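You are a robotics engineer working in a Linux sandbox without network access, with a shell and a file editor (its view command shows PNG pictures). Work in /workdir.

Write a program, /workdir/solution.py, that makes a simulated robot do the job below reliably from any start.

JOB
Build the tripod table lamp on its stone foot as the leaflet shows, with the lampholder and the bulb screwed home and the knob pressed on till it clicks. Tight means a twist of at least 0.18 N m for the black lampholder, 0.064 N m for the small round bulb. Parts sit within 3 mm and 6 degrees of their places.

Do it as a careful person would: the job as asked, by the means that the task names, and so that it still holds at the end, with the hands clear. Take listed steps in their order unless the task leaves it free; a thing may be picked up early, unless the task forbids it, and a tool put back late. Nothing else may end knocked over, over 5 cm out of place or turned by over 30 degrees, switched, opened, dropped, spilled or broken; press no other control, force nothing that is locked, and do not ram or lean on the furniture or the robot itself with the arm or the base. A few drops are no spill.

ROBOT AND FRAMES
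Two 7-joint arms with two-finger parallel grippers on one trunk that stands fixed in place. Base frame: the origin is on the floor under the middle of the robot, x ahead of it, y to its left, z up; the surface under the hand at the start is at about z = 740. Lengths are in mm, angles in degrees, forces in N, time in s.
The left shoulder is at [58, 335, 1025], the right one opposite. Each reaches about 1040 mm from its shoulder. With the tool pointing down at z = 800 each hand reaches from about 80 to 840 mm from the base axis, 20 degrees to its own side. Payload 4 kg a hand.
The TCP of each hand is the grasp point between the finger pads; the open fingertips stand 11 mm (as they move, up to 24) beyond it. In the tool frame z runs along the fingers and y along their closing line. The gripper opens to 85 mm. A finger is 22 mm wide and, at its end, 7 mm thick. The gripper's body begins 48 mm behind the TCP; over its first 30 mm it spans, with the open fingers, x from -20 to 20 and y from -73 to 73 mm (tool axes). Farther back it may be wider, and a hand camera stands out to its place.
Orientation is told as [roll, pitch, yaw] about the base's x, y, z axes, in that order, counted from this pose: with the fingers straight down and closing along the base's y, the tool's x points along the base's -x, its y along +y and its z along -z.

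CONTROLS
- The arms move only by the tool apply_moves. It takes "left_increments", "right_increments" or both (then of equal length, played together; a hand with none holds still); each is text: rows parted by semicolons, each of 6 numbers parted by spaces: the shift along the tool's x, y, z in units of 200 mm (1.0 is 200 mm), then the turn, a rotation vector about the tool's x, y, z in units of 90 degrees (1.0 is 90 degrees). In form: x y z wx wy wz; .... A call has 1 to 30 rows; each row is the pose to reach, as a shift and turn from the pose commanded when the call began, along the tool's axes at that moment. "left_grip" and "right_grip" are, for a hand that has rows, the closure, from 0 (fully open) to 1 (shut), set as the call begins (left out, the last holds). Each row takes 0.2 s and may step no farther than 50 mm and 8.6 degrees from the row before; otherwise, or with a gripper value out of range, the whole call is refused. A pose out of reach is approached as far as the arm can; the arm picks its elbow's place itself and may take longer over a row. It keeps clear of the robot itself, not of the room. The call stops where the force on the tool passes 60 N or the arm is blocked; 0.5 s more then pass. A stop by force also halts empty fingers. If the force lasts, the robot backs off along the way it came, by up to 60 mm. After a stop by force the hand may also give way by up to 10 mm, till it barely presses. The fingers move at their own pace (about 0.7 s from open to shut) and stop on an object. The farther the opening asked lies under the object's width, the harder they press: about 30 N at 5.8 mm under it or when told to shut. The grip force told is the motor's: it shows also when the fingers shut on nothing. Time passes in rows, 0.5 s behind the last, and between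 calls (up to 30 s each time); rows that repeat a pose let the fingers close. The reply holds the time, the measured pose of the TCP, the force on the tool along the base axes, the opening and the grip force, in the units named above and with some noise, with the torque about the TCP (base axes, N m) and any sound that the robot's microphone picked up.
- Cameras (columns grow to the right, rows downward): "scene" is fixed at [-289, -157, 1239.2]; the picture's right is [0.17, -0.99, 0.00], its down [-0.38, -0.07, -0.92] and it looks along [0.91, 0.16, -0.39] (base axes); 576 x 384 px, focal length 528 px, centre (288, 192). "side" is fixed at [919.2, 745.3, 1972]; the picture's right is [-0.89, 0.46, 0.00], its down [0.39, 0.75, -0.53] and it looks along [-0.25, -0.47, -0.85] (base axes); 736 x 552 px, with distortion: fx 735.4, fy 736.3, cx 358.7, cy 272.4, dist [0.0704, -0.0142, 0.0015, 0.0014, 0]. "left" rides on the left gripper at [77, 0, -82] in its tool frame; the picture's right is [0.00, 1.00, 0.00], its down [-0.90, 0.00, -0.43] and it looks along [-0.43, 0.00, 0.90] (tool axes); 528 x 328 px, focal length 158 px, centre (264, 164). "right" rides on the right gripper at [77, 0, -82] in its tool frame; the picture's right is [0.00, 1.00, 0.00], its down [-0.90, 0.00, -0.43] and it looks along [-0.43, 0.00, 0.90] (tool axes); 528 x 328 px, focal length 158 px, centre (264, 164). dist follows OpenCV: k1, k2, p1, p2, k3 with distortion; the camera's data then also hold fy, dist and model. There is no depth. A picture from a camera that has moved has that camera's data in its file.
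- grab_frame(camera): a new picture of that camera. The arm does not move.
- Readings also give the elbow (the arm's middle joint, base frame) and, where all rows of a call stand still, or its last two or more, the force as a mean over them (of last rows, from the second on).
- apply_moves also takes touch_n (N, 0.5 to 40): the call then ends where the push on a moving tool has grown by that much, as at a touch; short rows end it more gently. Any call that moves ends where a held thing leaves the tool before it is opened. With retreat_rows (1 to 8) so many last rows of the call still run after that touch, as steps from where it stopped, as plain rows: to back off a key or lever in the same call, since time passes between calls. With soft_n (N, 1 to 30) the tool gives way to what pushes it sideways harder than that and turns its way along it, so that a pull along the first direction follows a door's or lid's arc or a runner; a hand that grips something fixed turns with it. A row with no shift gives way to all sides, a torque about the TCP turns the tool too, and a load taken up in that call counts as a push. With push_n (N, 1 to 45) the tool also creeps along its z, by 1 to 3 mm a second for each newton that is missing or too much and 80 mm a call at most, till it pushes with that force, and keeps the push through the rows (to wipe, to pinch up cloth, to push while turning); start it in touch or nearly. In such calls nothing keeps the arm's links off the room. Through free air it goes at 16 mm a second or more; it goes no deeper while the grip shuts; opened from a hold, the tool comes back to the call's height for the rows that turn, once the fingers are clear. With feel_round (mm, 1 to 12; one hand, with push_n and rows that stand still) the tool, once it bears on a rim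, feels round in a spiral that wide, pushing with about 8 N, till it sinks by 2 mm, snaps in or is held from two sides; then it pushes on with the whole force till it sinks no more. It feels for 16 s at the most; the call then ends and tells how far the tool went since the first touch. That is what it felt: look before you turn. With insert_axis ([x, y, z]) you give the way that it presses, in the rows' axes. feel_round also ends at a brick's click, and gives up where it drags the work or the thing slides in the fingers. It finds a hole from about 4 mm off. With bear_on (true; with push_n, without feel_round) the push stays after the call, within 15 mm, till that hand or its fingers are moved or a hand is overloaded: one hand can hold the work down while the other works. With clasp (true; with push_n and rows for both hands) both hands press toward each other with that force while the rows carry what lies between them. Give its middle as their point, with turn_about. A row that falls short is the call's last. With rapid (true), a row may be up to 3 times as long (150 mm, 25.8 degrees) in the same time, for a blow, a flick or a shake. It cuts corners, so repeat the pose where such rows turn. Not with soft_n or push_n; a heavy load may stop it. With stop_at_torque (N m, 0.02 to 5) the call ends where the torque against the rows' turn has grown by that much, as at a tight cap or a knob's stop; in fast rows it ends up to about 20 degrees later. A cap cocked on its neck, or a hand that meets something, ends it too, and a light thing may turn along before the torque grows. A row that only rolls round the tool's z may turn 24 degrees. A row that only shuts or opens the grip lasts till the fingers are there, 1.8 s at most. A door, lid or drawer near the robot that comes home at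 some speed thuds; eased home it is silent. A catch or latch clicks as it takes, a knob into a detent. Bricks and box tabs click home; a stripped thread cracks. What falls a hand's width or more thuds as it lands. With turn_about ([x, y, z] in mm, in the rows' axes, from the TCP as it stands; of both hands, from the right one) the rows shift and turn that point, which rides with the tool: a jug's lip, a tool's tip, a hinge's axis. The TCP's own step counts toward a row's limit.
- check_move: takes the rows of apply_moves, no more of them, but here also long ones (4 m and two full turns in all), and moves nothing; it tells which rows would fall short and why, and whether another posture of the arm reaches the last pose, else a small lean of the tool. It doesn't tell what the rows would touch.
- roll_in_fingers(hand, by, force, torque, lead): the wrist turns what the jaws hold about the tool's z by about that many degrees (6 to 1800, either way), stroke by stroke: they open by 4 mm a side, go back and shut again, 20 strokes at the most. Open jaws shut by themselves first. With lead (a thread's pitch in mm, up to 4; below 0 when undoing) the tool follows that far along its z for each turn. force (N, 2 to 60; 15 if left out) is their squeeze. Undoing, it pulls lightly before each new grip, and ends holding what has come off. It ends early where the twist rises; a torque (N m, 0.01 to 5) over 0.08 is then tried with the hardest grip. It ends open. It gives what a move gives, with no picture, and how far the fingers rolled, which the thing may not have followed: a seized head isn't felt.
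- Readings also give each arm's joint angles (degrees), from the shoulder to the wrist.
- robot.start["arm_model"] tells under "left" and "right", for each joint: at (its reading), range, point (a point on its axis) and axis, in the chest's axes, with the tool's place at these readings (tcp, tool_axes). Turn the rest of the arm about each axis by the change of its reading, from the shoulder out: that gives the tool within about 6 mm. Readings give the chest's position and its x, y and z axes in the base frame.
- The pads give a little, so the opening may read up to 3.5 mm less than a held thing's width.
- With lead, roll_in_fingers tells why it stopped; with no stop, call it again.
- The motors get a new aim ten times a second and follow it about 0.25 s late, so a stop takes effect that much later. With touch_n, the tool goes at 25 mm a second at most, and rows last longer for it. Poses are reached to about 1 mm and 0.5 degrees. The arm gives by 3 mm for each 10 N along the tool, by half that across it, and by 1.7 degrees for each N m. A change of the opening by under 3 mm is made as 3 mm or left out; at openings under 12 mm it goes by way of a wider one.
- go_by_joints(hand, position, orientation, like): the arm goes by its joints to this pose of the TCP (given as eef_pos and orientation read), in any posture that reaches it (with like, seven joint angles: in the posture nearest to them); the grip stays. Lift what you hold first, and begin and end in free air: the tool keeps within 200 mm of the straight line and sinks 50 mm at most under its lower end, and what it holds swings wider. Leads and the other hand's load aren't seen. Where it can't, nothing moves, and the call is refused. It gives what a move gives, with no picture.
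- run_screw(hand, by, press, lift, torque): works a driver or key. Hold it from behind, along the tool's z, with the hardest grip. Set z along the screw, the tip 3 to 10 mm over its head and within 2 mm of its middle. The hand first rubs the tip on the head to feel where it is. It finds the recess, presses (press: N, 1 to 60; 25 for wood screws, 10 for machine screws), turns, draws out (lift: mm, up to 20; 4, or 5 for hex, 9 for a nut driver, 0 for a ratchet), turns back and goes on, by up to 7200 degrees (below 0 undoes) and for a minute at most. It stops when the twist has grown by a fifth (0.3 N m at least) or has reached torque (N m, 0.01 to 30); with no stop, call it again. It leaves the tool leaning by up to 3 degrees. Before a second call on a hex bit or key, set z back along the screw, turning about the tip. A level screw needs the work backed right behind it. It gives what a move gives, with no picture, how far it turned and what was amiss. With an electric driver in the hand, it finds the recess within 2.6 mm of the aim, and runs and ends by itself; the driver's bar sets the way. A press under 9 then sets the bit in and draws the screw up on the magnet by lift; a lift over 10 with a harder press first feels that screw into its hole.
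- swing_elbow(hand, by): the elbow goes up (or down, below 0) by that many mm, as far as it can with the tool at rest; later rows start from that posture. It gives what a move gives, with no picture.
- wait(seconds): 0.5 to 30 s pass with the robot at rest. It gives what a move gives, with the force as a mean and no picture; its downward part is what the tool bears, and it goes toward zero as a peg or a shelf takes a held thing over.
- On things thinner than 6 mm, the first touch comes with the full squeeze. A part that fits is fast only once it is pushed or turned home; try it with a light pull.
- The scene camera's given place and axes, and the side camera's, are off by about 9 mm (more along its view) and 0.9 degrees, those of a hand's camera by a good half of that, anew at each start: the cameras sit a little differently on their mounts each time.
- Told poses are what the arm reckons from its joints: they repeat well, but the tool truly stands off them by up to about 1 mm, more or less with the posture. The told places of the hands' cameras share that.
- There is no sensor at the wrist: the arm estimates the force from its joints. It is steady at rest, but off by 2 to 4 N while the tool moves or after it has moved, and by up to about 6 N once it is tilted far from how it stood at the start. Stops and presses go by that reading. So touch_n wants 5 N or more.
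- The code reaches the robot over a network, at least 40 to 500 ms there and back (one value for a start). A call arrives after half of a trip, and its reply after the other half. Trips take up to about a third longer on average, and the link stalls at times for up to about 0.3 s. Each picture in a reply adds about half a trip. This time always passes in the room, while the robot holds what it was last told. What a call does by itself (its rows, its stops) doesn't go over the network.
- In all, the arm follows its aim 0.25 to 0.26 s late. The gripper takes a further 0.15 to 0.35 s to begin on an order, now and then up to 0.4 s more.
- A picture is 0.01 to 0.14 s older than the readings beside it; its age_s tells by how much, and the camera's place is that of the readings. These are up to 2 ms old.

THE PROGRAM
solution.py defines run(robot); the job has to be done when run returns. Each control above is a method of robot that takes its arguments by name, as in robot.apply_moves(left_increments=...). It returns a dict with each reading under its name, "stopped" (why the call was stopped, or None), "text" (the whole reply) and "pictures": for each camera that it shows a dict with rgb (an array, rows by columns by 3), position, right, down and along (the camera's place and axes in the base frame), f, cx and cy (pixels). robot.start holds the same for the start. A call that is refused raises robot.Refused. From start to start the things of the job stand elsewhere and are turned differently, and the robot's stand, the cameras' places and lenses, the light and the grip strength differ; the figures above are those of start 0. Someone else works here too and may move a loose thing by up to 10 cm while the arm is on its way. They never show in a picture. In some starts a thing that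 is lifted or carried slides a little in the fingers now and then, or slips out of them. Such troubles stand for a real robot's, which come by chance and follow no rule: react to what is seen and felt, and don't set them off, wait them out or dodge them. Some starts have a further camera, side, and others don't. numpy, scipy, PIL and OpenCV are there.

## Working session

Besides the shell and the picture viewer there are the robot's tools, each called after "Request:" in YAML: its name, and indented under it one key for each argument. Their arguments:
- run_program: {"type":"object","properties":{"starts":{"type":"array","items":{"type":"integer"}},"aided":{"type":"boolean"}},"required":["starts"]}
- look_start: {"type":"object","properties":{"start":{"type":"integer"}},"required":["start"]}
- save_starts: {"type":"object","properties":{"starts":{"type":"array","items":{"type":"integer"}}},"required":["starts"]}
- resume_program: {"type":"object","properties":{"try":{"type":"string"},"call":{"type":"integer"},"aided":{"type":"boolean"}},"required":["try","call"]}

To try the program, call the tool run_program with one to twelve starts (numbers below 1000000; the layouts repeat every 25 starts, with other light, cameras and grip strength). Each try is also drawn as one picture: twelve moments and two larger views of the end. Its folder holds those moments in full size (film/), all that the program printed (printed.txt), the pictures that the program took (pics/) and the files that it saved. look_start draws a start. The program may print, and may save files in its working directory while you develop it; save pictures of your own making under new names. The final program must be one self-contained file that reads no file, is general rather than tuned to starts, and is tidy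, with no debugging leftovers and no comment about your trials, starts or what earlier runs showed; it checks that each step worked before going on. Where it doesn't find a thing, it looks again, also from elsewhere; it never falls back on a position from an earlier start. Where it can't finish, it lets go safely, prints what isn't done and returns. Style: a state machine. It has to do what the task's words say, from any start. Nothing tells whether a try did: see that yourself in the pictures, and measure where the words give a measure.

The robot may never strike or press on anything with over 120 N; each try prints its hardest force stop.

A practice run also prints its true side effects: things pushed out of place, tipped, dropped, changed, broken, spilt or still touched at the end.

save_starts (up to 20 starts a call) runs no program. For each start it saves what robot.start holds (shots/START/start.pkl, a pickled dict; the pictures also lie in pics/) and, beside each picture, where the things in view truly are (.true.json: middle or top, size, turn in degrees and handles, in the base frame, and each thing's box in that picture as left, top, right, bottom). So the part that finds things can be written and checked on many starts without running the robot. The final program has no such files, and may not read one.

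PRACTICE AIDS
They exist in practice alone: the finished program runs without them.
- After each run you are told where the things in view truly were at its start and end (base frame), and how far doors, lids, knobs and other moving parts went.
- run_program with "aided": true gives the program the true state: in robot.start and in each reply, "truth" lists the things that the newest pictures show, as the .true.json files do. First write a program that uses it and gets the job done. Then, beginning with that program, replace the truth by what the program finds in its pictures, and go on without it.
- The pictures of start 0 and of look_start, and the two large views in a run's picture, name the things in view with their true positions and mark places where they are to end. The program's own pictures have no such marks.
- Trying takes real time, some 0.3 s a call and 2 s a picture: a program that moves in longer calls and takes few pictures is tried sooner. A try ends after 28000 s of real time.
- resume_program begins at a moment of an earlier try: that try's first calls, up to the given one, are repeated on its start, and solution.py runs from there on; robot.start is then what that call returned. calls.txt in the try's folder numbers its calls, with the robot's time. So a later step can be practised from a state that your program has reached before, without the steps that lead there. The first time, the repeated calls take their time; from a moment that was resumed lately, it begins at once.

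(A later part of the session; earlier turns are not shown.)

Request:
run_program:
  starts: [145,141,135,138]
  aided: true

```text
start 145: the program ran to its end; ended at 1294 s after 603 calls; force stops 0; side effects: tl cover on the floor; tl shade was dropped, not set down; tl dish was dropped, not set down; tl chimney was dropped, not set down; tl band was dropped, not set down; picture: runs/029_start145/film.png
truly, at the start (base frame, mm): stone lamp foot middle [609.0, 13.0, 825.0], turned -127.0 degrees; oak lamp leg middle [629.0, 192.0, 804.0], turned -132.0 degrees; oak lamp leg middle [660.0, 164.0, 804.0], turned -132.0 degrees; oak lamp leg middle [692.0, 136.0, 804.0], turned -132.0 degrees; brass leg collar middle [524.0, -114.0, 748.0], turned -90.0 degrees; walnut bead middle [396.0, -10.0, 766.0], turned -127.0 degrees; brass neck sleeve middle [360.0, -58.0, 766.0], turned -127.0 degrees; brass lamp cup middle [781.0, 32.0, 746.0], turned -151.0 degrees; cream cover sleeve middle [447.0, -48.0, 774.0], turned -127.0 degrees; opal diffuser tube middle [535.0, 209.0, 786.0], turned -60.0 degrees; navy lampshade middle [626.0, -264.0, 787.0], turned -130.0 degrees; black lampholder middle [412.0, -96.0, 775.0], turned -127.0 degrees; small round bulb middle [376.0, -144.0, 779.0], turned -127.0 degrees; black dimmer knob middle [325.0, -106.0, 766.0], turned -127.0 degrees; lamp fittings board middle [386.0, -77.0, 753.0], turned -127.0 degrees; leg rack middle [658.0, 162.0, 751.0], turned -132.0 degrees
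truly, at the end (base frame, mm): stone lamp foot middle [609.0, 13.0, 825.0], turned -127.0 degrees; oak lamp leg middle [683.0, 52.0, 749.0], turned 140.0 degrees; oak lamp leg middle [722.0, 104.0, 759.0], turned 145.0 degrees; oak lamp leg middle [679.0, 82.0, 759.0], turned -138.0 degrees; brass leg collar middle [573.0, -26.0, 770.0], turned -95.0 degrees; walnut bead middle [595.0, -157.0, 752.0], turned -43.0 degrees; brass neck sleeve middle [446.0, 11.0, 747.0], turned -35.0 degrees; brass lamp cup middle [714.0, -39.0, 746.0], turned -142.0 degrees; cream cover sleeve middle [63.0, -1389.0, 16.0], turned -75.0 degrees; opal diffuser tube middle [755.0, 66.0, 767.0], turned 96.0 degrees; navy lampshade middle [574.0, -130.0, 805.0], turned -131.0 degrees; black lampholder middle [572.0, 9.0, 775.0], turned -109.0 degrees; small round bulb middle [479.0, 10.0, 755.0], turned 176.0 degrees; black dimmer knob middle [416.0, 3.0, 766.0], turned -106.0 degrees; lamp fittings board middle [386.0, -77.0, 753.0], turned -127.0 degrees; leg rack middle [658.0, 162.0, 751.0], turned -132.0 degrees

start 141: the program ran to its end; ended at 1079 s after 550 calls; force stops 0; side effects: tl shade was dropped, not set down; tl band was dropped, not set down; tl chimney was dropped, not set down; picture: runs/029_start141/film.png
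truly, at the start (base frame, mm): stone lamp foot middle [642.0, 34.0, 825.0], turned 137.0 degrees; oak lamp leg middle [572.0, 316.0, 804.0], turned -143.0 degrees; oak lamp leg middle [597.0, 282.0, 804.0], turned -143.0 degrees; oak lamp leg middle [622.0, 249.0, 804.0], turned -143.0 degrees; brass leg collar middle [552.0, -56.0, 748.0], turned 71.0 degrees; walnut bead middle [379.0, 96.0, 766.0], turned -120.0 degrees; brass neck sleeve middle [349.0, 44.0, 766.0], turned -120.0 degrees; brass lamp cup middle [715.0, 216.0, 746.0], turned 38.0 degrees; cream cover sleeve middle [434.0, 63.0, 774.0], turned -120.0 degrees; opal diffuser tube middle [770.0, 352.0, 786.0], turned -144.0 degrees; navy lampshade middle [455.0, -144.0, 787.0], turned 138.0 degrees; black lampholder middle [404.0, 11.0, 775.0], turned -120.0 degrees; small round bulb middle [374.0, -40.0, 779.0], turned -120.0 degrees; black dimmer knob middle [319.0, -8.0, 766.0], turned -120.0 degrees; lamp leaflet middle [801.0, -73.0, 873.0], turned -134.0 degrees; lamp fittings board middle [377.0, 28.0, 753.0], turned -120.0 degrees
truly, at the end (base frame, mm): stone lamp foot middle [642.0, 34.0, 825.0], turned 137.0 degrees; oak lamp leg middle [681.0, 265.0, 745.0], turned -45.0 degrees; oak lamp leg middle [695.0, 227.0, 751.0], turned -145.0 degrees; oak lamp leg middle [621.0, 253.0, 804.0], turned -142.0 degrees; brass leg collar middle [602.0, -48.0, 760.0], turned -74.0 degrees; walnut bead middle [439.0, 164.0, 752.0], turned 91.0 degrees; brass neck sleeve middle [400.0, 108.0, 766.0], turned -122.0 degrees; brass lamp cup middle [744.0, 208.0, 746.0], turned 39.0 degrees; cream cover sleeve middle [629.0, -15.0, 778.0], turned -119.0 degrees; opal diffuser tube middle [649.0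, 155.0, 768.0], turned 170.0 degrees; navy lampshade middle [524.0, -67.0, 806.0], turned 138.0 degrees; black lampholder middle [554.0, -21.0, 757.0], turned -86.0 degrees; small round bulb middle [578.0, -63.0, 756.0], turned 144.0 degrees; black dimmer knob middle [509.0, -55.0, 751.0], turned 22.0 degrees; lamp fittings board middle [377.0, 28.0, 753.0], turned -120.0 degrees; lamp leaflet middle [801.0, -73.0, 873.0], turned -134.0 degrees

start 135: the program ran to its end; ended at 1117 s after 557 calls; force stops 0; side effects: tl chimney on the floor; tl band was dropped, not set down; tl chimney was dropped, not set down; tl dish was dropped, not set down; picture: runs/029_start135/film.png
truly, at the start (base frame, mm): stone lamp foot middle [494.0, 356.0, 825.0], turned 103.0 degrees; oak lamp leg middle [274.0, 523.0, 804.0], turned -79.0 degrees; oak lamp leg middle [315.0, 531.0, 804.0], turned -79.0 degrees; oak lamp leg middle [356.0, 539.0, 804.0], turned -79.0 degrees; brass leg collar middle [509.0, 530.0, 748.0], turned -93.0 degrees; walnut bead middle [256.0, 289.0, 766.0], turned -81.0 degrees; brass neck sleeve middle [266.0, 230.0, 766.0], turned -81.0 degrees; brass lamp cup middle [383.0, 682.0, 746.0], turned 118.0 degrees; cream cover sleeve middle [319.0, 300.0, 774.0], turned -81.0 degrees; opal diffuser tube middle [275.0, 385.0, 786.0], turned 7.0 degrees; navy lampshade middle [466.0, 176.0, 787.0], turned -179.0 degrees; black lampholder middle [329.0, 241.0, 775.0], turned -81.0 degrees; small round bulb middle [339.0, 181.0, 779.0], turned -81.0 degrees; black dimmer knob middle [276.0, 171.0, 766.0], turned -81.0 degrees; leg rack middle [316.0, 529.0, 751.0], turned -79.0 degrees; lamp fittings board middle [297.0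, 235.0, 753.0], turned -81.0 degrees
truly, at the end (base frame, mm): stone lamp foot middle [494.0, 356.0, 825.0], turned 103.0 degrees; oak lamp leg middle [274.0, 523.0, 804.0], turned -79.0 degrees; oak lamp leg middle [437.0, 596.0, 745.0], turned -134.0 degrees; oak lamp leg middle [407.0, 556.0, 749.0], turned -77.0 degrees; brass leg collar middle [460.0, 516.0, 748.0], turned -74.0 degrees; walnut bead middle [400.0, 265.0, 752.0], turned -166.0 degrees; brass neck sleeve middle [371.0, 348.0, 748.0], turned -147.0 degrees; brass lamp cup middle [472.0, 445.0, 759.0], turned 115.0 degrees; cream cover sleeve middle [399.0, 292.0, 756.0], turned 177.0 degrees; opal diffuser tube middle [226.0, 772.0, 28.0], turned 118.0 degrees; navy lampshade middle [468.0, 175.0, 787.0], turned -179.0 degrees; black lampholder middle [440.0, 292.0, 753.0], turned -125.0 degrees; small round bulb middle [393.0, 359.0, 756.0], turned -63.0 degrees; black dimmer knob middle [365.0, 330.0, 748.0], turned -85.0 degrees; leg rack middle [315.0, 529.0, 751.0], turned -79.0 degrees

start 138: the program ran to its end; ended at 928 s after 499 calls; force stops 0; side effects: tl chimney was dropped, not set down; tl dish was dropped, not set down; tl band was dropped, not set down; tl shade was dropped, not set down; picture: runs/029_start138/film.png
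truly, at the start (base frame, mm): stone lamp foot middle [656.0, -101.0, 825.0], turned -50.0 degrees; oak lamp leg middle [644.0, 173.0, 804.0], turned -149.0 degrees; oak lamp leg middle [665.0, 138.0, 804.0], turned -149.0 degrees; oak lamp leg middle [687.0, 102.0, 804.0], turned -149.0 degrees; brass leg collar middle [600.0, 48.0, 748.0], turned 179.0 degrees; walnut bead middle [449.0, 6.0, 766.0], turned -142.0 degrees; brass neck sleeve middle [401.0, -31.0, 766.0], turned -142.0 degrees; brass lamp cup middle [778.0, 283.0, 746.0], turned -132.0 degrees; cream cover sleeve middle [488.0, -45.0, 774.0], turned -142.0 degrees; opal diffuser tube middle [805.0, -16.0, 786.0], turned 15.0 degrees; navy lampshade middle [549.0, -268.0, 787.0], turned -68.0 degrees; black lampholder middle [440.0, -81.0, 775.0], turned -142.0 degrees; small round bulb middle [393.0, -118.0, 779.0], turned -142.0 degrees; black dimmer knob middle [354.0, -67.0, 766.0], turned -142.0 degrees; lamp fittings board middle [421.0, -56.0, 753.0], turned -142.0 degrees; leg rack middle [663.0, 136.0, 751.0], turned -149.0 degrees
truly, at the end (base frame, mm):
```

```bash
cd /workdir; for r in runs/029_*; do echo $r; grep -h "dropped\|TROUBLE\|no plan\|Error" $r/log.txt | sed "s/'//g; s/  */ /g" | cut -c1-190; done
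```

```text
runs/029_start135
[101|18] dropped knob at [391. 350.7 969.3] -> {centre: [367.0, 330.0, 748.0], size: [22.0, 22.0, 16.0], yaw: -85.0, tilt: 0, foot_top_z: [740.0, 756.0]} dist 32
[106|19] TROUBLE leg 1 the rack is not where it was
[163|30] dropped collar at [454.7 500.9 967.2] -> {centre: [460.0, 516.0, 748.0], size: [41.0, 41.0, 16.0], yaw: -74.0, tilt: 0, foot_top_z: [740.0, 756.0]} dist 16
[240|45] dropped bead at [412.7 333.4 967.6] -> {centre: [388.0, 279.0, 752.0], size: [26.0, 26.0, 16.0], yaw: -132.0, tilt: 90, foot_top_z: [735.0, 769.0]} dist 60
[282|53] dropped sleeve at [395.3 222.7 969.3] -> {centre: [377.0, 351.0, 748.0], size: [15.0, 15.0, 16.0], yaw: -110.0, tilt: 0, foot_top_z: [740.0, 756.0]} dist 130
[329|61] dropped cup at [483.4 402.6 964.5] -> {centre: [471.0, 443.0, 759.0], size: [62.0, 62.0, 13.0], yaw: 115.0, tilt: 26, foot_top_z: [737.0, 781.0]} dist 42
[368|69] dropped holder at [404.5 273.5 980. ] -> {centre: [440.0, 292.0, 753.0], size: [26.0, 26.0, 34.0], yaw: -127.0, tilt: 90, foot_top_z: [735.0, 771.0]} dist 40
[414|77] dropped cover at [477. 408.5 979.6] -> {centre: [399.0, 292.0, 756.0], size: [33.0, 33.0, 32.0], yaw: 177.0, tilt: 90, foot_top_z: [736.0, 776.0]} dist 140
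[450|85] dropped bulb at [407.6 316.5 998.2] -> {centre: [393.0, 359.0, 756.0], size: [40.0, 40.0, 67.0], yaw: -63.0, tilt: 73, foot_top_z: [726.0, 786.0]} dist 45
[478|90] TROUBLE leg 3 the left hand was stopped: fell short
[504|95] dropped tube at [ 328. 387.8 1027. ] -> {centre: [226.0, 772.0, 28.0], size: [56.0, 56.0, 92.0], yaw: 118.0, tilt: 90, foot_top_z: [-1.0, 57.0]} dist 398
[528|100] TROUBLE leg 2 the left hand was stopped: fell short
[529|100] TROUBLE shade the left hand was stopped: fell short
runs/029_start138
[100|17] dropped knob at [594.1 -82.4 969.7] -> {centre: [597.0, -82.0, 770.0], size: [22.0, 22.0, 16.0], yaw: -143.0, tilt: 0, foot_top_z: [762.0, 778.0]} dist 3
[137|25] dropped leg 1 at [ 664.6 33.1 1034.2] -> {centre: [760.0, 95.0, 749.0], size: [53.0, 10.0, 114.0], yaw: -149.0, tilt: 67, foot_top_z: [702.0, 795.0]} dist 114
[165|30] dropped collar at [640.9 -28.5 966.3] -> None 
[189|35] dropped bead at [499.2 -27.8 968.4] -> None 
[214|40] dropped sleeve at [588.2 -36.1 969. ] -> None 
[275|52] dropped cup at [785.4 44.1 963.5] -> None 
[304|57] dropped holder at [619.4 -36.1 981. ] -> None 
[332|62] dropped cover at [507. -90.2 980.5] -> None 
[359|67] dropped bulb at [ 569.6 -152.8 998.3] -> None 
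[382|72] dropped leg 3 at [ 678.6 43.1 1035. ] -> None 
[405|77] dropped tube at [ 733.5 -35.7 1027.5] -> None 
[434|82] dropped leg 2 at [ 681.9 27.4 1035. ] -> None 
[460|87] dropped shade at [ 611.9 -138.7 1044.8] -> None 
runs/029_start141
[98|17] dropped knob at [563. -54.2 969.5] -> {centre: [547.0, -64.0, 764.0], size: [22.0, 22.0, 16.0], yaw: -120.0, tilt: 0, foot_top_z: [756.0, 772.0]} dist 19
[139|25] dropped leg 1 at [ 621.5 161.7 1035. ] -> {centre: [681.0, 264.0, 745.0], size: [53.0, 10.0, 114.0], yaw: -43.0, tilt: 90, foot_top_z: [740.0, 750.0]} dist 118
[184|33] dropped collar at [650.2 38.3 968.2] -> {centre: [597.0, -45.0, 761.0], size: [41.0, 41.0, 16.0], yaw: -95.0, tilt: 90, foot_top_z: [733.0, 788.0]} dist 99
[226|41] dropped bead at [502.5 96.9 967.7] -> {centre: [439.0, 164.0, 752.0], size: [26.0, 26.0, 16.0], yaw: 91.0, tilt: 90, foot_top_z: [735.0, 769.0]} dist 92
[266|49] dropped sleeve at [410.8 110.1 968.2] -> {centre: [400.0, 108.0, 766.0], size: [15.0, 15.0, 16.0], yaw: -122.0, tilt: 0, foot_top_z: [758.0, 774.0]} dist 11
[278|51] TROUBLE cup the fingers are 0.0 mm apart on the cup
[322|59] dropped holder at [563.6 -18.9 980. ] -> {centre: [554.0, -21.0, 757.0], size: [26.0, 26.0, 34.0], yaw: -86.0, tilt: 0, foot_top_z: [740.0, 774.0]} dist 10
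[359|67] dropped cover at [646.3 -13. 979.7] -> {centre: [629.0, -15.0, 778.0], size: [33.0, 33.0, 32.0], yaw: -119.0, tilt: 0, foot_top_z: [762.0, 794.0]} dist 17
[398|75] dropped bulb at [541.3 -69.9 997.8] -> {centre: [575.0, -59.0, 757.0], size: [40.0, 40.0, 67.0], yaw: 154.0, tilt: 79, foot_top_z: [723.0, 791.0]} dist 35
[403|76] TROUBLE leg 3 the cup is not where it was
[456|87] dropped tube at [ 694.1 200.4 1026.3] -> {centre: [678.0, 150.0, 768.0], size: [56.0, 56.0, 92.0], yaw: 170.0, tilt: 90, foot_top_z: [733.0, 803.0]} dist 53
[495|95] dropped leg 2 at [ 633. 116. 1036.] -> {centre: [695.0, 227.0, 751.0], size: [53.0, 10.0, 114.0], yaw: -145.0, tilt: 83, foot_top_z: [740.0, 763.0]} dist 127
[528|103] dropped shade at [ 534. -63.6 1044.5] -> {centre: [524.0, -67.0, 806.0], size: [150.0, 150.0, 95.0], yaw: 138.0, tilt: 16, foot_top_z: [732.0, 880.0]} dist 11
runs/029_start145
[110|17] dropped knob at [432.9 6. 969.6] -> {centre: [416.0, 3.0, 766.0], size: [22.0, 22.0, 16.0], yaw: -106.0, tilt: 0, foot_top_z: [758.0, 774.0]} dist 17
[153|25] dropped leg 1 at [ 637. 3.9 1035.2] -> {centre: [685.0, 53.0, 763.0], size: [53.0, 10.0, 114.0], yaw: -171.0, tilt: 127, foot_top_z: [708.0, 819.0]} dist 69
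[196|33] dropped collar at [624.7 -76.7 967.5] -> {centre: [574.0, -27.0, 770.0], size: [41.0, 41.0, 16.0], yaw: -95.0, tilt: 0, foot_top_z: [762.0, 778.0]} dist 71
[242|41] dropped bead at [522.2 -66.9 967.7] -> {centre: [595.0, -157.0, 752.0], size: [26.0, 26.0, 16.0], yaw: -43.0, tilt: 90, foot_top_z: [735.0, 769.0]} dist 116
[287|49] dropped sleeve at [442.1 3.4 969.5] -> {centre: [447.0, 10.0, 747.0], size: [15.0, 15.0, 16.0], yaw: -37.0, tilt: 90, foot_top_z: [737.0, 757.0]} dist 8
[329|57] dropped cup at [662.8 -36.9 963.3] -> {centre: [714.0, -39.0, 746.0], size: [62.0, 62.0, 13.0], yaw: -142.0, tilt: 0, foot_top_z: [740.0, 753.0]} dist 51
[373|65] dropped holder at [629.1 47.3 980.9] -> {centre: [572.0, 9.0, 775.0], size: [26.0, 26.0, 34.0], yaw: -111.0, tilt: 90, foot_top_z: [759.0, 790.0]} dist 69
[418|73] dropped cover at [601.6 -77.3 980.4] -> {centre: [549.0, -65.0, 757.0], size: [33.0, 33.0, 32.0], yaw: -122.0, tilt: 90, foot_top_z: [739.0, 775.0]} dist 54
[461|81] dropped bulb at [570.6 5.6 998.9] -> {centre: [479.0, 10.0, 755.0], size: [40.0, 40.0, 67.0], yaw: 176.0, tilt: 73, foot_top_z: [722.0, 788.0]} dist 92
[502|89] dropped leg 3 at [ 626.1 27.1 1043.9] -> {centre: [688.0, 63.0, 749.0], size: [53.0, 10.0, 114.0], yaw: 148.0, tilt: 113, foot_top_z: [702.0, 795.0]} dist 72
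[540|97] dropped tube at [ 580.2 90.3 1028.6] -> {centre: [754.0, 67.0, 767.0], size: [56.0, 56.0, 92.0], yaw: 96.0, tilt: 90, foot_top_z: [735.0, 800.0]} dist 175
[580|105] dropped leg 2 at [ 670.6 53.8 1035.1] -> {centre: [722.0, 104.0, 759.0], size: [53.0, 10.0, 114.0], yaw: 145.0, tilt: 105, foot_top_z: [740.0, 778.0]} dist 72
[615|113] dropped shade at [ 565. -90.4 1044.2] -> {centre: [574.0, -130.0, 805.0], size: [150.0, 150.0, 95.0], yaw: -131.0, tilt: 15, foot_top_z: [732.0, 878.0]} dist 41
```

```bash
cd /workdir; ls; ls src runs tmp; wc -l src/*; cat build.py
```

```text
build.py
col.py
dev.py
dry.py
dry2.py
dry3.py
e1.py
e2.py
e3.py
e30.py
e31.py
e32.py
e33.py
e34.py
e4.py
e40.py
e41.py
ed.py
f1.py
f2.py
f3.py
fit0.py
g1.py
g2.py
g3.py
g4.py
g5.py
g6.py
g7.py
g8.py
h1.py
h2.py
h3.py
h4.py
h5.py
h6.py
hooks.py
k1.py
k2.py
k3.py
k4.py
l1.py
l2.py
l3.py
lg.sh
lib0.py
m1.py
m2.py
m3.py
m4.py
m5.py
m6.py
m7.py
m8.py
m9.py
mock.py
mont.py
n1.py
n2.py
n3.py
n4.py
n5.py
p1.py
p2.py
pics
runs
shots
show.py
sm.py
solution.py
src
start0
tmp
tr.sh
truth.py
x1.py
x2.py
x3.py
x4.py
x5.py
x6.py
x7.py
x8.py
x9.py
runs:
003_start7
004_start0
005_start0
006_start2
007_start3
007_start4
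008_start14
008_start15
008_start17
008_start21
008_start24
009_start9
010_start9
011_start9
012_start9
013_start34
013_start59
013_start9
014_start34
014_start59
014_start9
015_start3
015_start9
016_start3
016_start9
017_start9
018_start9
019_start9
020_start103
020_start108
020_start109
020_start117
021_start1
021_start117
021_start23
022_start100
022_start103
022_start108
022_start109
022_start112
022_start117
023_start103
023_start108
023_start112
023_start117
024_start103
024_start108
024_start112
024_start117
025_start103
025_start108
025_start112
025_start115
025_start117
025_start123
026_start115
026_start126
026_start130
026_start131
026_start135
026_start136
026_start138
026_start141
026_start143
026_start144
026_start145
026_start147
027_start130
028_start126
029_start135
029_start138
029_start141
029_start145

src:
a_base.py
b_shapes.py
c_vision.py
d_arm.py
e_scene.py
f_hands.py
g_bench.py
h_fitting.py
i_job.py

tmp:
cal0.pkl
carries.pkl
d1.txt
d2.txt
g_bench_old.py
m.png
m1.png
n.png
par1.pkl
par2.pkl
src_022
src_025
src_026
src_old
  122 src/a_base.py
  352 src/b_shapes.py
  394 src/c_vision.py
  175 src/d_arm.py
  150 src/e_scene.py
  321 src/f_hands.py
  219 src/g_bench.py
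  188 src/h_fitting.py
  142 src/i_job.py
 2063 total
import glob,sys,re,base64,pickle
final='final' in sys.argv
extra=[a for a in sys.argv[1:] if a.endswith('.py')]
src=''.join(open(f).read() for f in sorted(glob.glob('/workdir/src/*.py')))
if final:
    src=''.join(l for l in src.splitlines(True) if not l.rstrip().endswith('#dbg'))
else:
    src+='\n'+open('/workdir/hooks.py').read()
    ck=[a for a in sys.argv[1:] if a.endswith('.pkl')]
    src+='\nCK=%s\n'%('pickle.loads(%r)'%open(ck[0],'rb').read() if ck else None)
    if ck: print('resume at call',pickle.load(open(ck[0],'rb'))['n'])
    for e in extra: src+='\n'+open(e).read()
compile(src,'s','exec')
open('/workdir/solution.py','w').write(src)
print(len(src.splitlines()),'lines')
```

```bash
cd /workdir; cat src/a_base.py src/b_shapes.py
```

```text
"""Builds the tripod table lamp with two arms and their hand cameras.

Lengths are in mm, angles in degrees, forces in N; places are in the base frame.
A tool pose is (position, azimuth, tilt) with a level closing line: the azimuth is
that of the camera's side of the hand, and a tilt above 0 leans the fingers that way.
"""
import collections
import copy
import itertools
import re

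import cv2
import numpy as np
from scipy.spatial import ConvexHull
from scipy.spatial.transform import Rotation

UP = np.array([0.0, 0.0, 1.0])
EYE = np.eye(3)
TABLE_Z = 740.0


class Trouble(Exception):
    """A step could not be done as planned."""


class Dropped(Trouble):
    """What was held has left the fingers."""


class Misfit(Trouble):
    """What is held does not sit in the fingers as it was thought to."""


def wrap(angle):
    return (angle + 180.0) % 360.0 - 180.0


def heading(angle):
    a = np.radians(angle)
    return np.array([np.cos(a), np.sin(a), 0.0])


def bearing(vector):
    return float(np.degrees(np.arctan2(vector[1], vector[0])))


def norm(vector):
    return float(np.linalg.norm(vector))


def unit(vector):
    return vector / (np.linalg.norm(vector, axis=-1, keepdims=True) + 1e-12)


def turn(rotvec):
    return cv2.Rodrigues(np.radians(np.asarray(rotvec, float)))[0]


def turn_of(matrix):
    return Rotation.from_matrix(matrix).as_rotvec(degrees=True)


def tool_axes(azimuth, tilt):
    c, s = np.cos(np.radians(tilt)), np.sin(np.radians(tilt))
    x, z = heading(azimuth) * c + UP * s, heading(azimuth) * s - UP * c
    return np.column_stack([x, np.cross(z, x), z])


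class Frame:
    """A rigid placement: origin p and axes R."""

    def __init__(self, p=(0, 0, 0), R=EYE):
        self.p, self.R = np.array(p, float), np.array(R, float)

    def out(self, points):
        return np.asarray(points, float) @ self.R.T + self.p

    def into(self, points):
        return (np.asarray(points, float) - self.p) @ self.R

    def __mul__(self, other):
        return Frame(self.out(other.p), self.R @ other.R)

    def inverse(self):
        return Frame(-self.p @ self.R, self.R.T)

    def shifted(self, shift):
        return Frame(self.p + shift, self.R)

    @property
    def yaw(self):
        return bearing(self.R[:, 0])

    @property
    def lean(self):
        return float(np.degrees(np.arccos(np.clip(self.R[2, 2], -1, 1))))


def standing(x, y, z, yaw=0.0):
    return Frame((x, y, z), turn((0, 0, yaw)))


def spun(frame, angle):
    return frame * standing(0, 0, 0, angle)


class Pose(Frame):
    """A tool pose with a level closing line."""

    def __init__(self, p, azimuth, tilt):
        super().__init__(p, tool_axes(azimuth, tilt))
        self.azimuth, self.tilt = float(azimuth), float(tilt)

    def shifted(self, shift):
        return Pose(self.p + shift, self.azimuth, self.tilt)

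    def at_height(self, z):
        return Pose((self.p[0], self.p[1], z), self.azimuth, self.tilt)

    def toward(self, other, share):
        return Pose(self.p + (other.p - self.p) * share, self.azimuth + (other.azimuth - self.azimuth) * share,
                    self.tilt + (other.tilt - self.tilt) * share)


# ---------------------------------------------------------------- shapes

ANY = np.zeros(3)
BRIGHT = unit(np.array([1.0, 1.0, 1.0]))
DARK = -BRIGHT
YELLOW = unit(np.array([0.6, 0.2, -0.8]))


def circle(radius, z, count, centre=(0.0, 0.0)):
    a = (np.arange(count) + 0.5) * 2 * np.pi / count
    return np.column_stack([centre[0] + radius * np.cos(a), centre[1] + radius * np.sin(a), np.full(count, float(z))])


def grid(xs, ys, zs):
    return np.array(list(itertools.product(xs, ys, zs)), float)


def between(a, b, count, margin=0.12):
    a, b = np.asarray(a, float), np.asarray(b, float)
    return a + (b - a) * np.linspace(margin, 1 - margin, count)[:, None]


class Solid:
    """A convex body, for hiding and clearance tests."""

    def __init__(self, corners):
        hull = ConvexHull(corners)
        self.corners = hull.points[hull.vertices]
        self.triangles = hull.points[hull.simplices]
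        self.planes = np.unique(np.round(hull.equations, 4), axis=0)
        self.middle = self.corners.mean(axis=0)
        self.extent = np.linalg.norm(self.corners - self.middle, axis=1).max()

    def moved(self, frame):
        solid = copy.copy(self)
        solid.corners, solid.triangles, solid.middle = frame.out(self.corners), frame.out(self.triangles), frame.out(self.middle)
        normals = self.planes[:, :3] @ frame.R.T
        solid.planes = np.column_stack([normals, self.planes[:, 3] - normals @ frame.p])
        return solid

    def distance(self, points):
        return (points @ self.planes[:, :3].T + self.planes[:, 3]).max(axis=-1)

    def hides(self, points, eye, margin):
        start = points @ self.planes[:, :3].T + self.planes[:, 3] - margin
        rate = (eye - points) @ self.planes[:, :3].T
        cross = -start / np.where(np.abs(rate) < 1e-9, 1e-9, rate)
        return np.where(rate < 0, cross, 0).max(axis=1).clip(0) < np.where(rate >= 0, cross, 1).min(axis=1).clip(None, 1)

    def skin(self, spacing):
        points = []
        for a, b, c in self.triangles:
            n = int(np.ceil(max(norm(b - a), norm(c - a), norm(c - b)) / spacing))
            i, j = np.mgrid[:n + 1, :n + 1].reshape(2, -1) / n
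            points.append((a + i[:, None] * (b - a) + j[:, None] * (c - a))[i + j < 1.001])
        points = np.vstack([self.corners] + points)
        return points[np.unique(np.round(points / (spacing * 0.7)), axis=0, return_index=True)[1]]


def drum(radius, low, high, centre=(0.0, 0.0)):
    return Solid(np.vstack([circle(radius, low, 16, centre), circle(radius, high, 16, centre)]))


def slab(outline, half_width):
    """An (x, z) outline drawn out to both sides in y."""
    return Solid([(x, y, z) for x, z in outline for y in (-half_width, half_width)])


class Shape:
    """What a thing looks like: its edges, patches of colour and solids, about the middle of its underside.

    An edge is a function of the eye's place that gives points, their tangents, the way out of the
    thing, and the step in colour from outside to inside where that is known.
    """

    def __init__(self, radius, height):
        self.radius, self.height = radius, height
        self.edges, self.patches, self.solids = [], [], []
        self.cloud = np.zeros((0, 3))

    def solid(self, solid, spacing=5.0):
        self.solids.append(solid)
        self.cloud = np.vstack([self.cloud, solid.skin(spacing)])
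        return self

    def patch(self, colour, points, weight=1.0):
        """Points that have this colour, or with a weight below 0 that have not."""
        self.patches.append((colour, np.asarray(points, float), weight))
        return self

    def rim(self, radius, z, step=ANY, faces=1, hole=False, centre=(0.0, 0.0), weight=1.0):
        points = circle(radius, z, int(np.clip(radius * 1.6, 12, 56)), centre)
        radial = unit(points - (*centre, z))

        def edge(eye):
            seen = np.full(len(points), (eye[2] - z) * faces > 0)
            if not hole:
                toward = np.sum(unit(eye - points) * radial, axis=1)
                seen = seen & ((toward < 0.04) | (toward > 0.25)) if faces > 0 else toward > 0.04
            return points[seen], np.cross(UP, radial[seen]), radial[seen], step
        self.edges.append((edge, weight))
        return self

    def bore(self, radius, low, high):
        """The lower end of a bore, as far as it shows through the upper."""
        points = circle(radius, low, 40)
        radial = unit(points - UP * low)

        def edge(eye):
            through = points + (eye - points) * (high - low) / max(eye[2] - low, 1)
            seen = (np.hypot(through[:, 0], through[:, 1]) < radius - 1) & (eye[2] > high)
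            return points[seen], np.cross(UP, radial[seen]), radial[seen], ANY
        self.edges.append((edge, 1.0))
        return self

    def wall(self, radius, low, high, step=ANY, centre=(0.0, 0.0), weight=1.0):
        heights = between([0, 0, low], [0, 0, high], int(np.clip((high - low) / 4, 3, 14)))

        def edge(eye):
            to_eye = eye[:2] - centre
            steep = norm(to_eye) < max(1.5 * radius, 0.15 * abs(eye[2] - high))
            half = np.degrees(np.arccos(min(1.0, radius / (norm(to_eye) + 1e-9))))
            out = np.repeat([heading(bearing(to_eye) + s * half) for s in (-1, 1)], len(heights), axis=0)
            points = np.tile(heights, (2, 1)) + out * radius + (*centre, 0)
            seen = np.full(len(out), not steep)
            return points[seen], np.tile(UP, (seen.sum(), 1)), out[seen], step
        self.edges.append((edge, weight))
        return self

    def ball(self, radius, z, step=ANY, squash=1.0, within=(-1e3, 1e3), weight=1.0):
        scale = np.array([1, 1, squash])

        def edge(eye):
            to_eye = (eye - UP * z) / scale
            along, share = unit(to_eye), min(0.9, radius / norm(to_eye))
            a = unit(np.cross(along, (0.6, 0.8, 0.001)))
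            out = circle(1, 0, 32) @ np.array([a, np.cross(along, a), along])
            points = (out * np.sqrt(1 - share ** 2) + along * share) * radius * scale + UP * z
            seen = (points[:, 2] > within[0]) & (points[:, 2] < within[1])
            return points[seen], unit(np.cross(along, out) * scale)[seen], out[seen], step
        self.edges.append((edge, weight))
        return self

    def line(self, a, b, faces, step=ANY, count=None, outline=False, weight=1.0):
        """A straight edge between two faces, given by their normals; with outline, only as part of the outline."""
        a, b, faces = np.array(a, float), np.array(b, float), np.array(faces, float)
        points = between(a, b, count or int(np.clip(norm(b - a) / 5, 2, 12)), max(0.1, min(0.3, 3 / norm(b - a))))

        def edge(eye):
            facing = unit(eye - points.mean(axis=0)) @ faces.T
            seen = facing.max() > 0.05 and not (outline and facing.min() > 0.0)
            n = len(points) * bool(seen)
            return points[:n], np.tile(unit(b - a), (n, 1)), np.tile(unit(faces.sum(axis=0)), (n, 1)), step
        self.edges.append((edge, weight))
        return self

    def oblong(self, frame, half_x, half_y, step=ANY, count=None, weight=1.0):
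        corners = frame.out([(half_x, half_y, 0), (-half_x, half_y, 0), (-half_x, -half_y, 0), (half_x, -half_y, 0)])
        for a, b in zip(corners, np.roll(corners, -1, axis=0)):
            out = unit((a + b) / 2 - frame.p)
            self.line(a, b, [out + 0.01 * UP, 0.02 * out + 0.1 * UP], step, count, weight=weight)
        return self

    def include(self, other, frame, colours=1.0):
        """Takes in another shape that stands at this frame."""
        def moved(edge):
            def moved_edge(eye):
                points, tangents, outward, step = edge(frame.into(eye))
                return frame.out(points), tangents @ frame.R.T, outward @ frame.R.T, step
            return moved_edge
        self.edges = self.edges + [(moved(edge), weight) for edge, weight in other.edges]
        self.patches += [(colour, frame.out(points), weight * colours) for colour, points, weight in other.patches if colours]
        self.solids += [solid.moved(frame) for solid in other.solids]
        return self

    def outline(self, eye):
        found = [(*edge(eye), weight) for edge, weight in self.edges]
        found = [(p, t, o, np.tile(s, (len(p), 1)), np.full(len(p), w)) for p, t, o, s, w in found]
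        return [np.concatenate(column) for column in zip(*found)]


FOOT_TOP, ROD_TOP, ROD_RADIUS = 22.0, 170.0, 4.0
SOCKET_OUT, SOCKET_DEPTH, SOCKET_ANGLES = 51.0, 14.0, (60.0, 180.0, 300.0)
SHAFT_OUT, SHAFT_TOP = 46.0, 34.0
BOARD_TOP, RACK_TOP = 18.0, 22.0
LEG_HALF = 5.0
LEG_OUTLINE = np.array([(6, 0), (6, 18), (-35, 99), (-35, 114), (-47, 114), (-47, 98), (-6, 17), (-6, 0)], float)
LEG_CORNERS = np.insert(LEG_OUTLINE, 1, 0, axis=1)
LEG_SIDES = np.roll(LEG_CORNERS, -1, axis=0) - LEG_CORNERS
LEG_NORMALS = unit(np.cross((0, 1, 0), LEG_SIDES))
RING_RADIUS = 31.0
RACK_SLOTS = {"leg %d" % (i + 1): Frame((20.8, y, 7.8), turn((0, -2.87, 0))) for i, y in enumerate((-42, 0, 42))}
BOARD_SLOTS = {"bulb": Frame((60, 32, 6)), "holder": Frame((0, 32, BOARD_TOP)), "cover": Frame((-60, 32, BOARD_TOP)),
               "knob": Frame((60, -32, BOARD_TOP)), "sleeve": Frame((0, -32, BOARD_TOP)), "bead": Frame((-60, -32, BOARD_TOP))}
TRAYS = {"rack": RACK_SLOTS, "board": BOARD_SLOTS}


def foot_shape():
    s = Shape(70, ROD_TOP).rim(69.5, FOOT_TOP - 2, weight=0.25).rim(69.8, 1.8, faces=-1, weight=0.25).wall(3.66, 30, 150, YELLOW)
    s.wall(3.9, 157, 168)
    for angle in SOCKET_ANGLES:
        s.oblong(standing(*heading(angle)[:2] * SOCKET_OUT, FOOT_TOP, angle), 6.1, 5.1, DARK, 3, 2.0)
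    s.patch("stone", np.vstack([circle(63, FOOT_TOP, 16), circle(32, FOOT_TOP, 8)]))
    s.patch("stone", circle(82, 8, 16), -1)
    return s.solid(drum(70, 0, FOOT_TOP), 8).solid(drum(ROD_RADIUS, FOOT_TOP, ROD_TOP), 4)


def leg_shape():
    s = Shape(6, 114)
    for k in range(1, 6):
        a, side, normal = LEG_CORNERS[k], LEG_SIDES[k], LEG_NORMALS[k]
        for y in (np.array([0, -1.0, 0]), np.array([0, 1.0, 0])):
            s.line(a + y * LEG_HALF, a + side + y * LEG_HALF, [normal, y], count=3 if k == 3 else None, outline=k != 3)
        if k in (3, 4):
            s.line(a - (0, LEG_HALF, 0), a + (0, LEG_HALF, 0), LEG_NORMALS[[k - 1, k]], count=4, weight=0.5)
    s.patch("oak", between((0, 0, 18), (-41, 0, 98), 8))
    s.patch("oak", np.vstack([between((0, y, 18), (-41, y, 98), 4) for y in (-21, 21)]), -0.5)
    for piece in ((0, 1, 6, 7), (1, 2, 5, 6), (2, 3, 4, 5)):
        s.solid(slab(LEG_OUTLINE[list(piece)], LEG_HALF), 4)
    return s


def tray_shape(half_x, half_y, top):
    s = Shape(np.hypot(half_x, half_y), top).oblong(standing(0, 0, top), half_x, half_y)
    for weight, out in ((1, -8), (-1, 12)):
        x, y = half_x + out, half_y + out
        s.patch("wood", np.vstack([grid(np.linspace(-x, x, 5), (-y, y), [top]), grid((-x, x), (-y / 2, 0, y / 2), [top])]), weight)
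    return s.solid(Solid(grid((-half_x, half_x), (-half_y, half_y), (0, top))), 8)


def round_shape(radius, height, colour, step=ANY):
    s = Shape(radius, height).rim(radius, height, step).rim(radius, 0.5, faces=-1).wall(radius, 0, height)
    s.patch(colour, circle(radius + 7, height / 2, 12), -0.7)
    return s.solid(drum(radius, 0, height), 4 if radius < 25 else 6)


def shade_shape():
    s = Shape(75, 95).rim(74.6, 94.2, weight=0.4).rim(RING_RADIUS, 93, BRIGHT, hole=True).rim(19.8, 93, DARK, hole=True)
    s.patch("white", circle(25.5, 93, 12), 0.5).patch("navy", circle(71, 85, 20)).patch("navy", circle(105, 45, 20), -0.5)
    s.patch("white", circle(48, 93, 12), -0.3)
    for angle in SOCKET_ANGLES:
        for side in (-1, 1):
            ends = standing(0, 0, 0, angle).out([(x, 1.5 * side, 91.5) for x in (33, 73)])
            s.line(*ends, [heading(angle + 90 * side) + UP, heading(angle + 90 * side) - 0.5 * UP], BRIGHT, weight=0.5)
    for angle in range(0, 360, 20):
        s.solid(Solid([heading(angle + a) * r + UP * z for a in (0, 20) for r in (73, 75.5) for z in (0, 95)]), 8)
    return s.solid(drum(RING_RADIUS, 82, 93), 8)


def leaflet_shape():
    """The leaflet stands on its lower edge, along y, and leans back toward -x."""
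    def face(along, up):
        return np.array([(-u * 0.5, a, u * 0.866) for a in along for u in up])
    s = Shape(230, 265)
    s.patch("white", np.vstack([face(np.linspace(-200, 200, 11), [9]), face((-200, 200), (50, 100, 150, 200, 250))]))
    s.patch("white", np.vstack([grid([14], np.linspace(-200, 200, 11), [0]), face((-226, 226), (15, 50, 100))]), -1)
    s.line((0, -210, 0), (0, 210, 0), [(1, 0, 0.5), (1, 0, -0.5)], BRIGHT)
    for y in (-1, 1):
        s.line((0, 210 * y, 0), (-152, 210 * y, 264), [(0.87, 0, 0.5), (-0.87, y, -0.5)], BRIGHT)
    return s.solid(slab([(0, 0), (-153, 265), (-193, 0)], 210), 12)


def make_shapes():
    shapes = {"foot": foot_shape(), "leg": leg_shape(), "shade": shade_shape(), "leaflet": leaflet_shape(),
              "board": tray_shape(90, 62.5, BOARD_TOP), "rack": tray_shape(42.5, 62.5, RACK_TOP)}
    shapes["collar"] = round_shape(20.2, 15.8, "brass").rim(4.6, 15.2, DARK, hole=True, weight=3).patch("brass", circle(13, 16, 12))
    shapes["collar"].patch("brass", circle(0.5, 16, 2), -0.2)
    shapes["cup"] = round_shape(30.9, 12.1, "brass").rim(4.8, 1.8, -YELLOW, hole=True, weight=4).patch("brass", circle(26, 11, 16))
    shapes["cup"].patch("brass", circle(13, 3, 6), 0.3)
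    shapes["tube"] = Shape(28, 92).rim(28, 91.7, BRIGHT).rim(25, 91.7, DARK, hole=True).wall(28, 5, 92).rim(28, 0, faces=-1)
    shapes["tube"].bore(25, 0, 92)
    shapes["tube"].patch("white", circle(26.3, 92, 20)).patch("white", circle(16, 92, 8), -0.4)
    shapes["tube"].patch("opal", circle(12, 50, 8), 0.5).patch("opal", circle(70, 45, 12), -0.5).solid(drum(28, 0, 92), 6)
    shapes["knob"] = round_shape(10.9, 14.2, "black", DARK).patch("black", circle(5, 16, 6))
    shapes["holder"] = round_shape(12.7, 34, "black").patch("black", np.vstack([circle(10, 34, 8), circle(4, 15, 4)]))
    shapes["sleeve"] = round_shape(7.2, 15.7, "brass").rim(4.5, 16, DARK, hole=True).patch("brass", circle(6, 15, 8))
    shapes["cover"] = round_shape(16.5, 32, "cream", BRIGHT).rim(13.7, 32, DARK, hole=True).patch("cream", circle(15, 32, 12))
    shapes["bead"] = Shape(13, 16).ball(12.9, 8.4, ANY, 0.75, (0, 16)).rim(4.5, 16, DARK, hole=True)
    shapes["bead"].patch("walnut", circle(9, 14, 10)).patch("walnut", circle(19, 8, 12), -0.7).solid(drum(13, 0, 16), 4)
    shapes["bulb"] = Shape(20, 67).ball(20, 47, BRIGHT, 1.0, (36, 70)).patch("white", circle(11, 50, 10))
    shapes["bulb"].patch("white", circle(31, 47, 12), -0.7).solid(drum(7, 0, 28), 4)
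    shapes["bulb"].solid(Solid(np.vstack([circle(r, z, 14) for r, z in ((8, 22), (18, 38), (20, 47), (17, 58), (7, 66))])), 4)
    shapes["shaft"] = Shape(3, 12).rim(3, SHAFT_TOP, centre=(SHAFT_OUT, 0)).wall(3, FOOT_TOP, SHAFT_TOP, centre=(SHAFT_OUT, 0))
    return shapes


def whole_shapes():
    """The shapes with those edges too that show only while a part is off its place."""
    more = {name: Shape(0, 0).bore(*bore) for name, bore in
            (("cover", (13.7, 0, 32)), ("bead", (4.5, 0, 16)), ("sleeve", (4.5, 0, 16)), ("shade", (73.5, 0, 95)))}
    more["bulb"], more["leg"] = Shape(0, 0).rim(6.6, 1.5, faces=-1), Shape(0, 0)
    for k in (0, 1, 5, 7):
        corner, across = LEG_CORNERS[k], (0, LEG_HALF, 0)
        more["leg"].line(corner - across, corner + across, LEG_NORMALS[[k - 1, k]], ANY if k == 5 else YELLOW, 5, outline=True)
    for k, y in itertools.product((0, 6, 7), np.array([(0, -1.0, 0), (0, 1.0, 0)])):
        corner = LEG_CORNERS[k] + y * LEG_HALF
        more["leg"].line(corner, corner + LEG_SIDES[k], [LEG_NORMALS[k], y], count=4, outline=True)
    return {name: copy.copy(shape).include(more.get(name, Shape(0, 0)), Frame()) for name, shape in SHAPES.items()}


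SHAPES = make_shapes()
WHOLE = whole_shapes()


# ---------------------------------------------------------------- the hand

PAD_HALF, PAD_LENGTH, PAD_THICK = 11.0, 37.5, 7.0
CAMERA_MOUNT = Frame((77, 0, -81.5), np.array([[0, 1, 0], [-0.9026, 0, -0.4305], [-0.4305, 0, 0.9026]]).T)
HAND_BODY = [Solid(grid((-20, 20), (-40, 40), (-80, -50))), drum(42, -140, -78), drum(52, -360, -140),
             Solid(grid((48, 108), (-25, 25), (-122, -70))), Solid(grid((-60, 95), (-48, 48), (-200, -120)))]
HANDS = {}


def finger_tip(opening):
    """How far the fingertips stand beyond the TCP."""
    return 10.8 + 0.94 * (np.sqrt(57.1 ** 2 - (opening / 2 - 4.9) ** 2) - 43.0)


def finger_solids(opening):
    key = int(round(opening))
    if key not in HANDS:
        y, tip, shut = key / 2, finger_tip(key), 1 - key / 85
        pieces = [(PAD_HALF, [(y, tip), (y + PAD_THICK, tip), (y + PAD_THICK, tip - 40), (y, tip - 40)]),
                  (8.5, [(y + 6, tip - 4), (y + 13, tip - 9), (y + 16, tip - 40), (y + 6, tip - 40)]),
                  (14.0, [(y + 1.5, tip - 38), (y + 15, tip - 36), (y + 32, tip - 46), (y + 32, tip - 58), (y + 1.5, tip - 52)]),
                  (19.5, [(y + 1.5, tip - 52), (y + 30, tip - 52), (70 - 7 * shut, -88 + 26 * shut), (40, -95), (7, -78)])]
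        HANDS[key] = [Solid([(x, side * a, b) for a, b in outline for x in (-half, half)])
                      for half, outline in pieces for side in (-1, 1)]
    return HANDS[key]


def pads_shape(opening):
    """The edges of the finger pads that stand out against the table."""
    s, tip = Shape(0, 0), finger_tip(opening)
    for side in (-1, 1):
        inner = side * opening / 2
        s.line((PAD_HALF, inner, tip), (-PAD_HALF, inner, tip), [(0, -side, 0), (0, 0, 1)], DARK, 6)
        s.line((-PAD_HALF, inner, tip), (-PAD_HALF, inner, tip - PAD_LENGTH), [(0, -side, 0), (-1, 0, 0)], DARK, 8)
    return s


def hand_solids(opening):
    return finger_solids(opening) + HAND_BODY


def hand_skin(opening):
    key = ("skin", int(round(opening / 5)) * 5)
    if key not in HANDS:
        HANDS[key] = np.vstack([s.skin(8) for s in finger_solids(key[1])] + [s.skin(18) for s in HAND_BODY])
    return HANDS[key]
```

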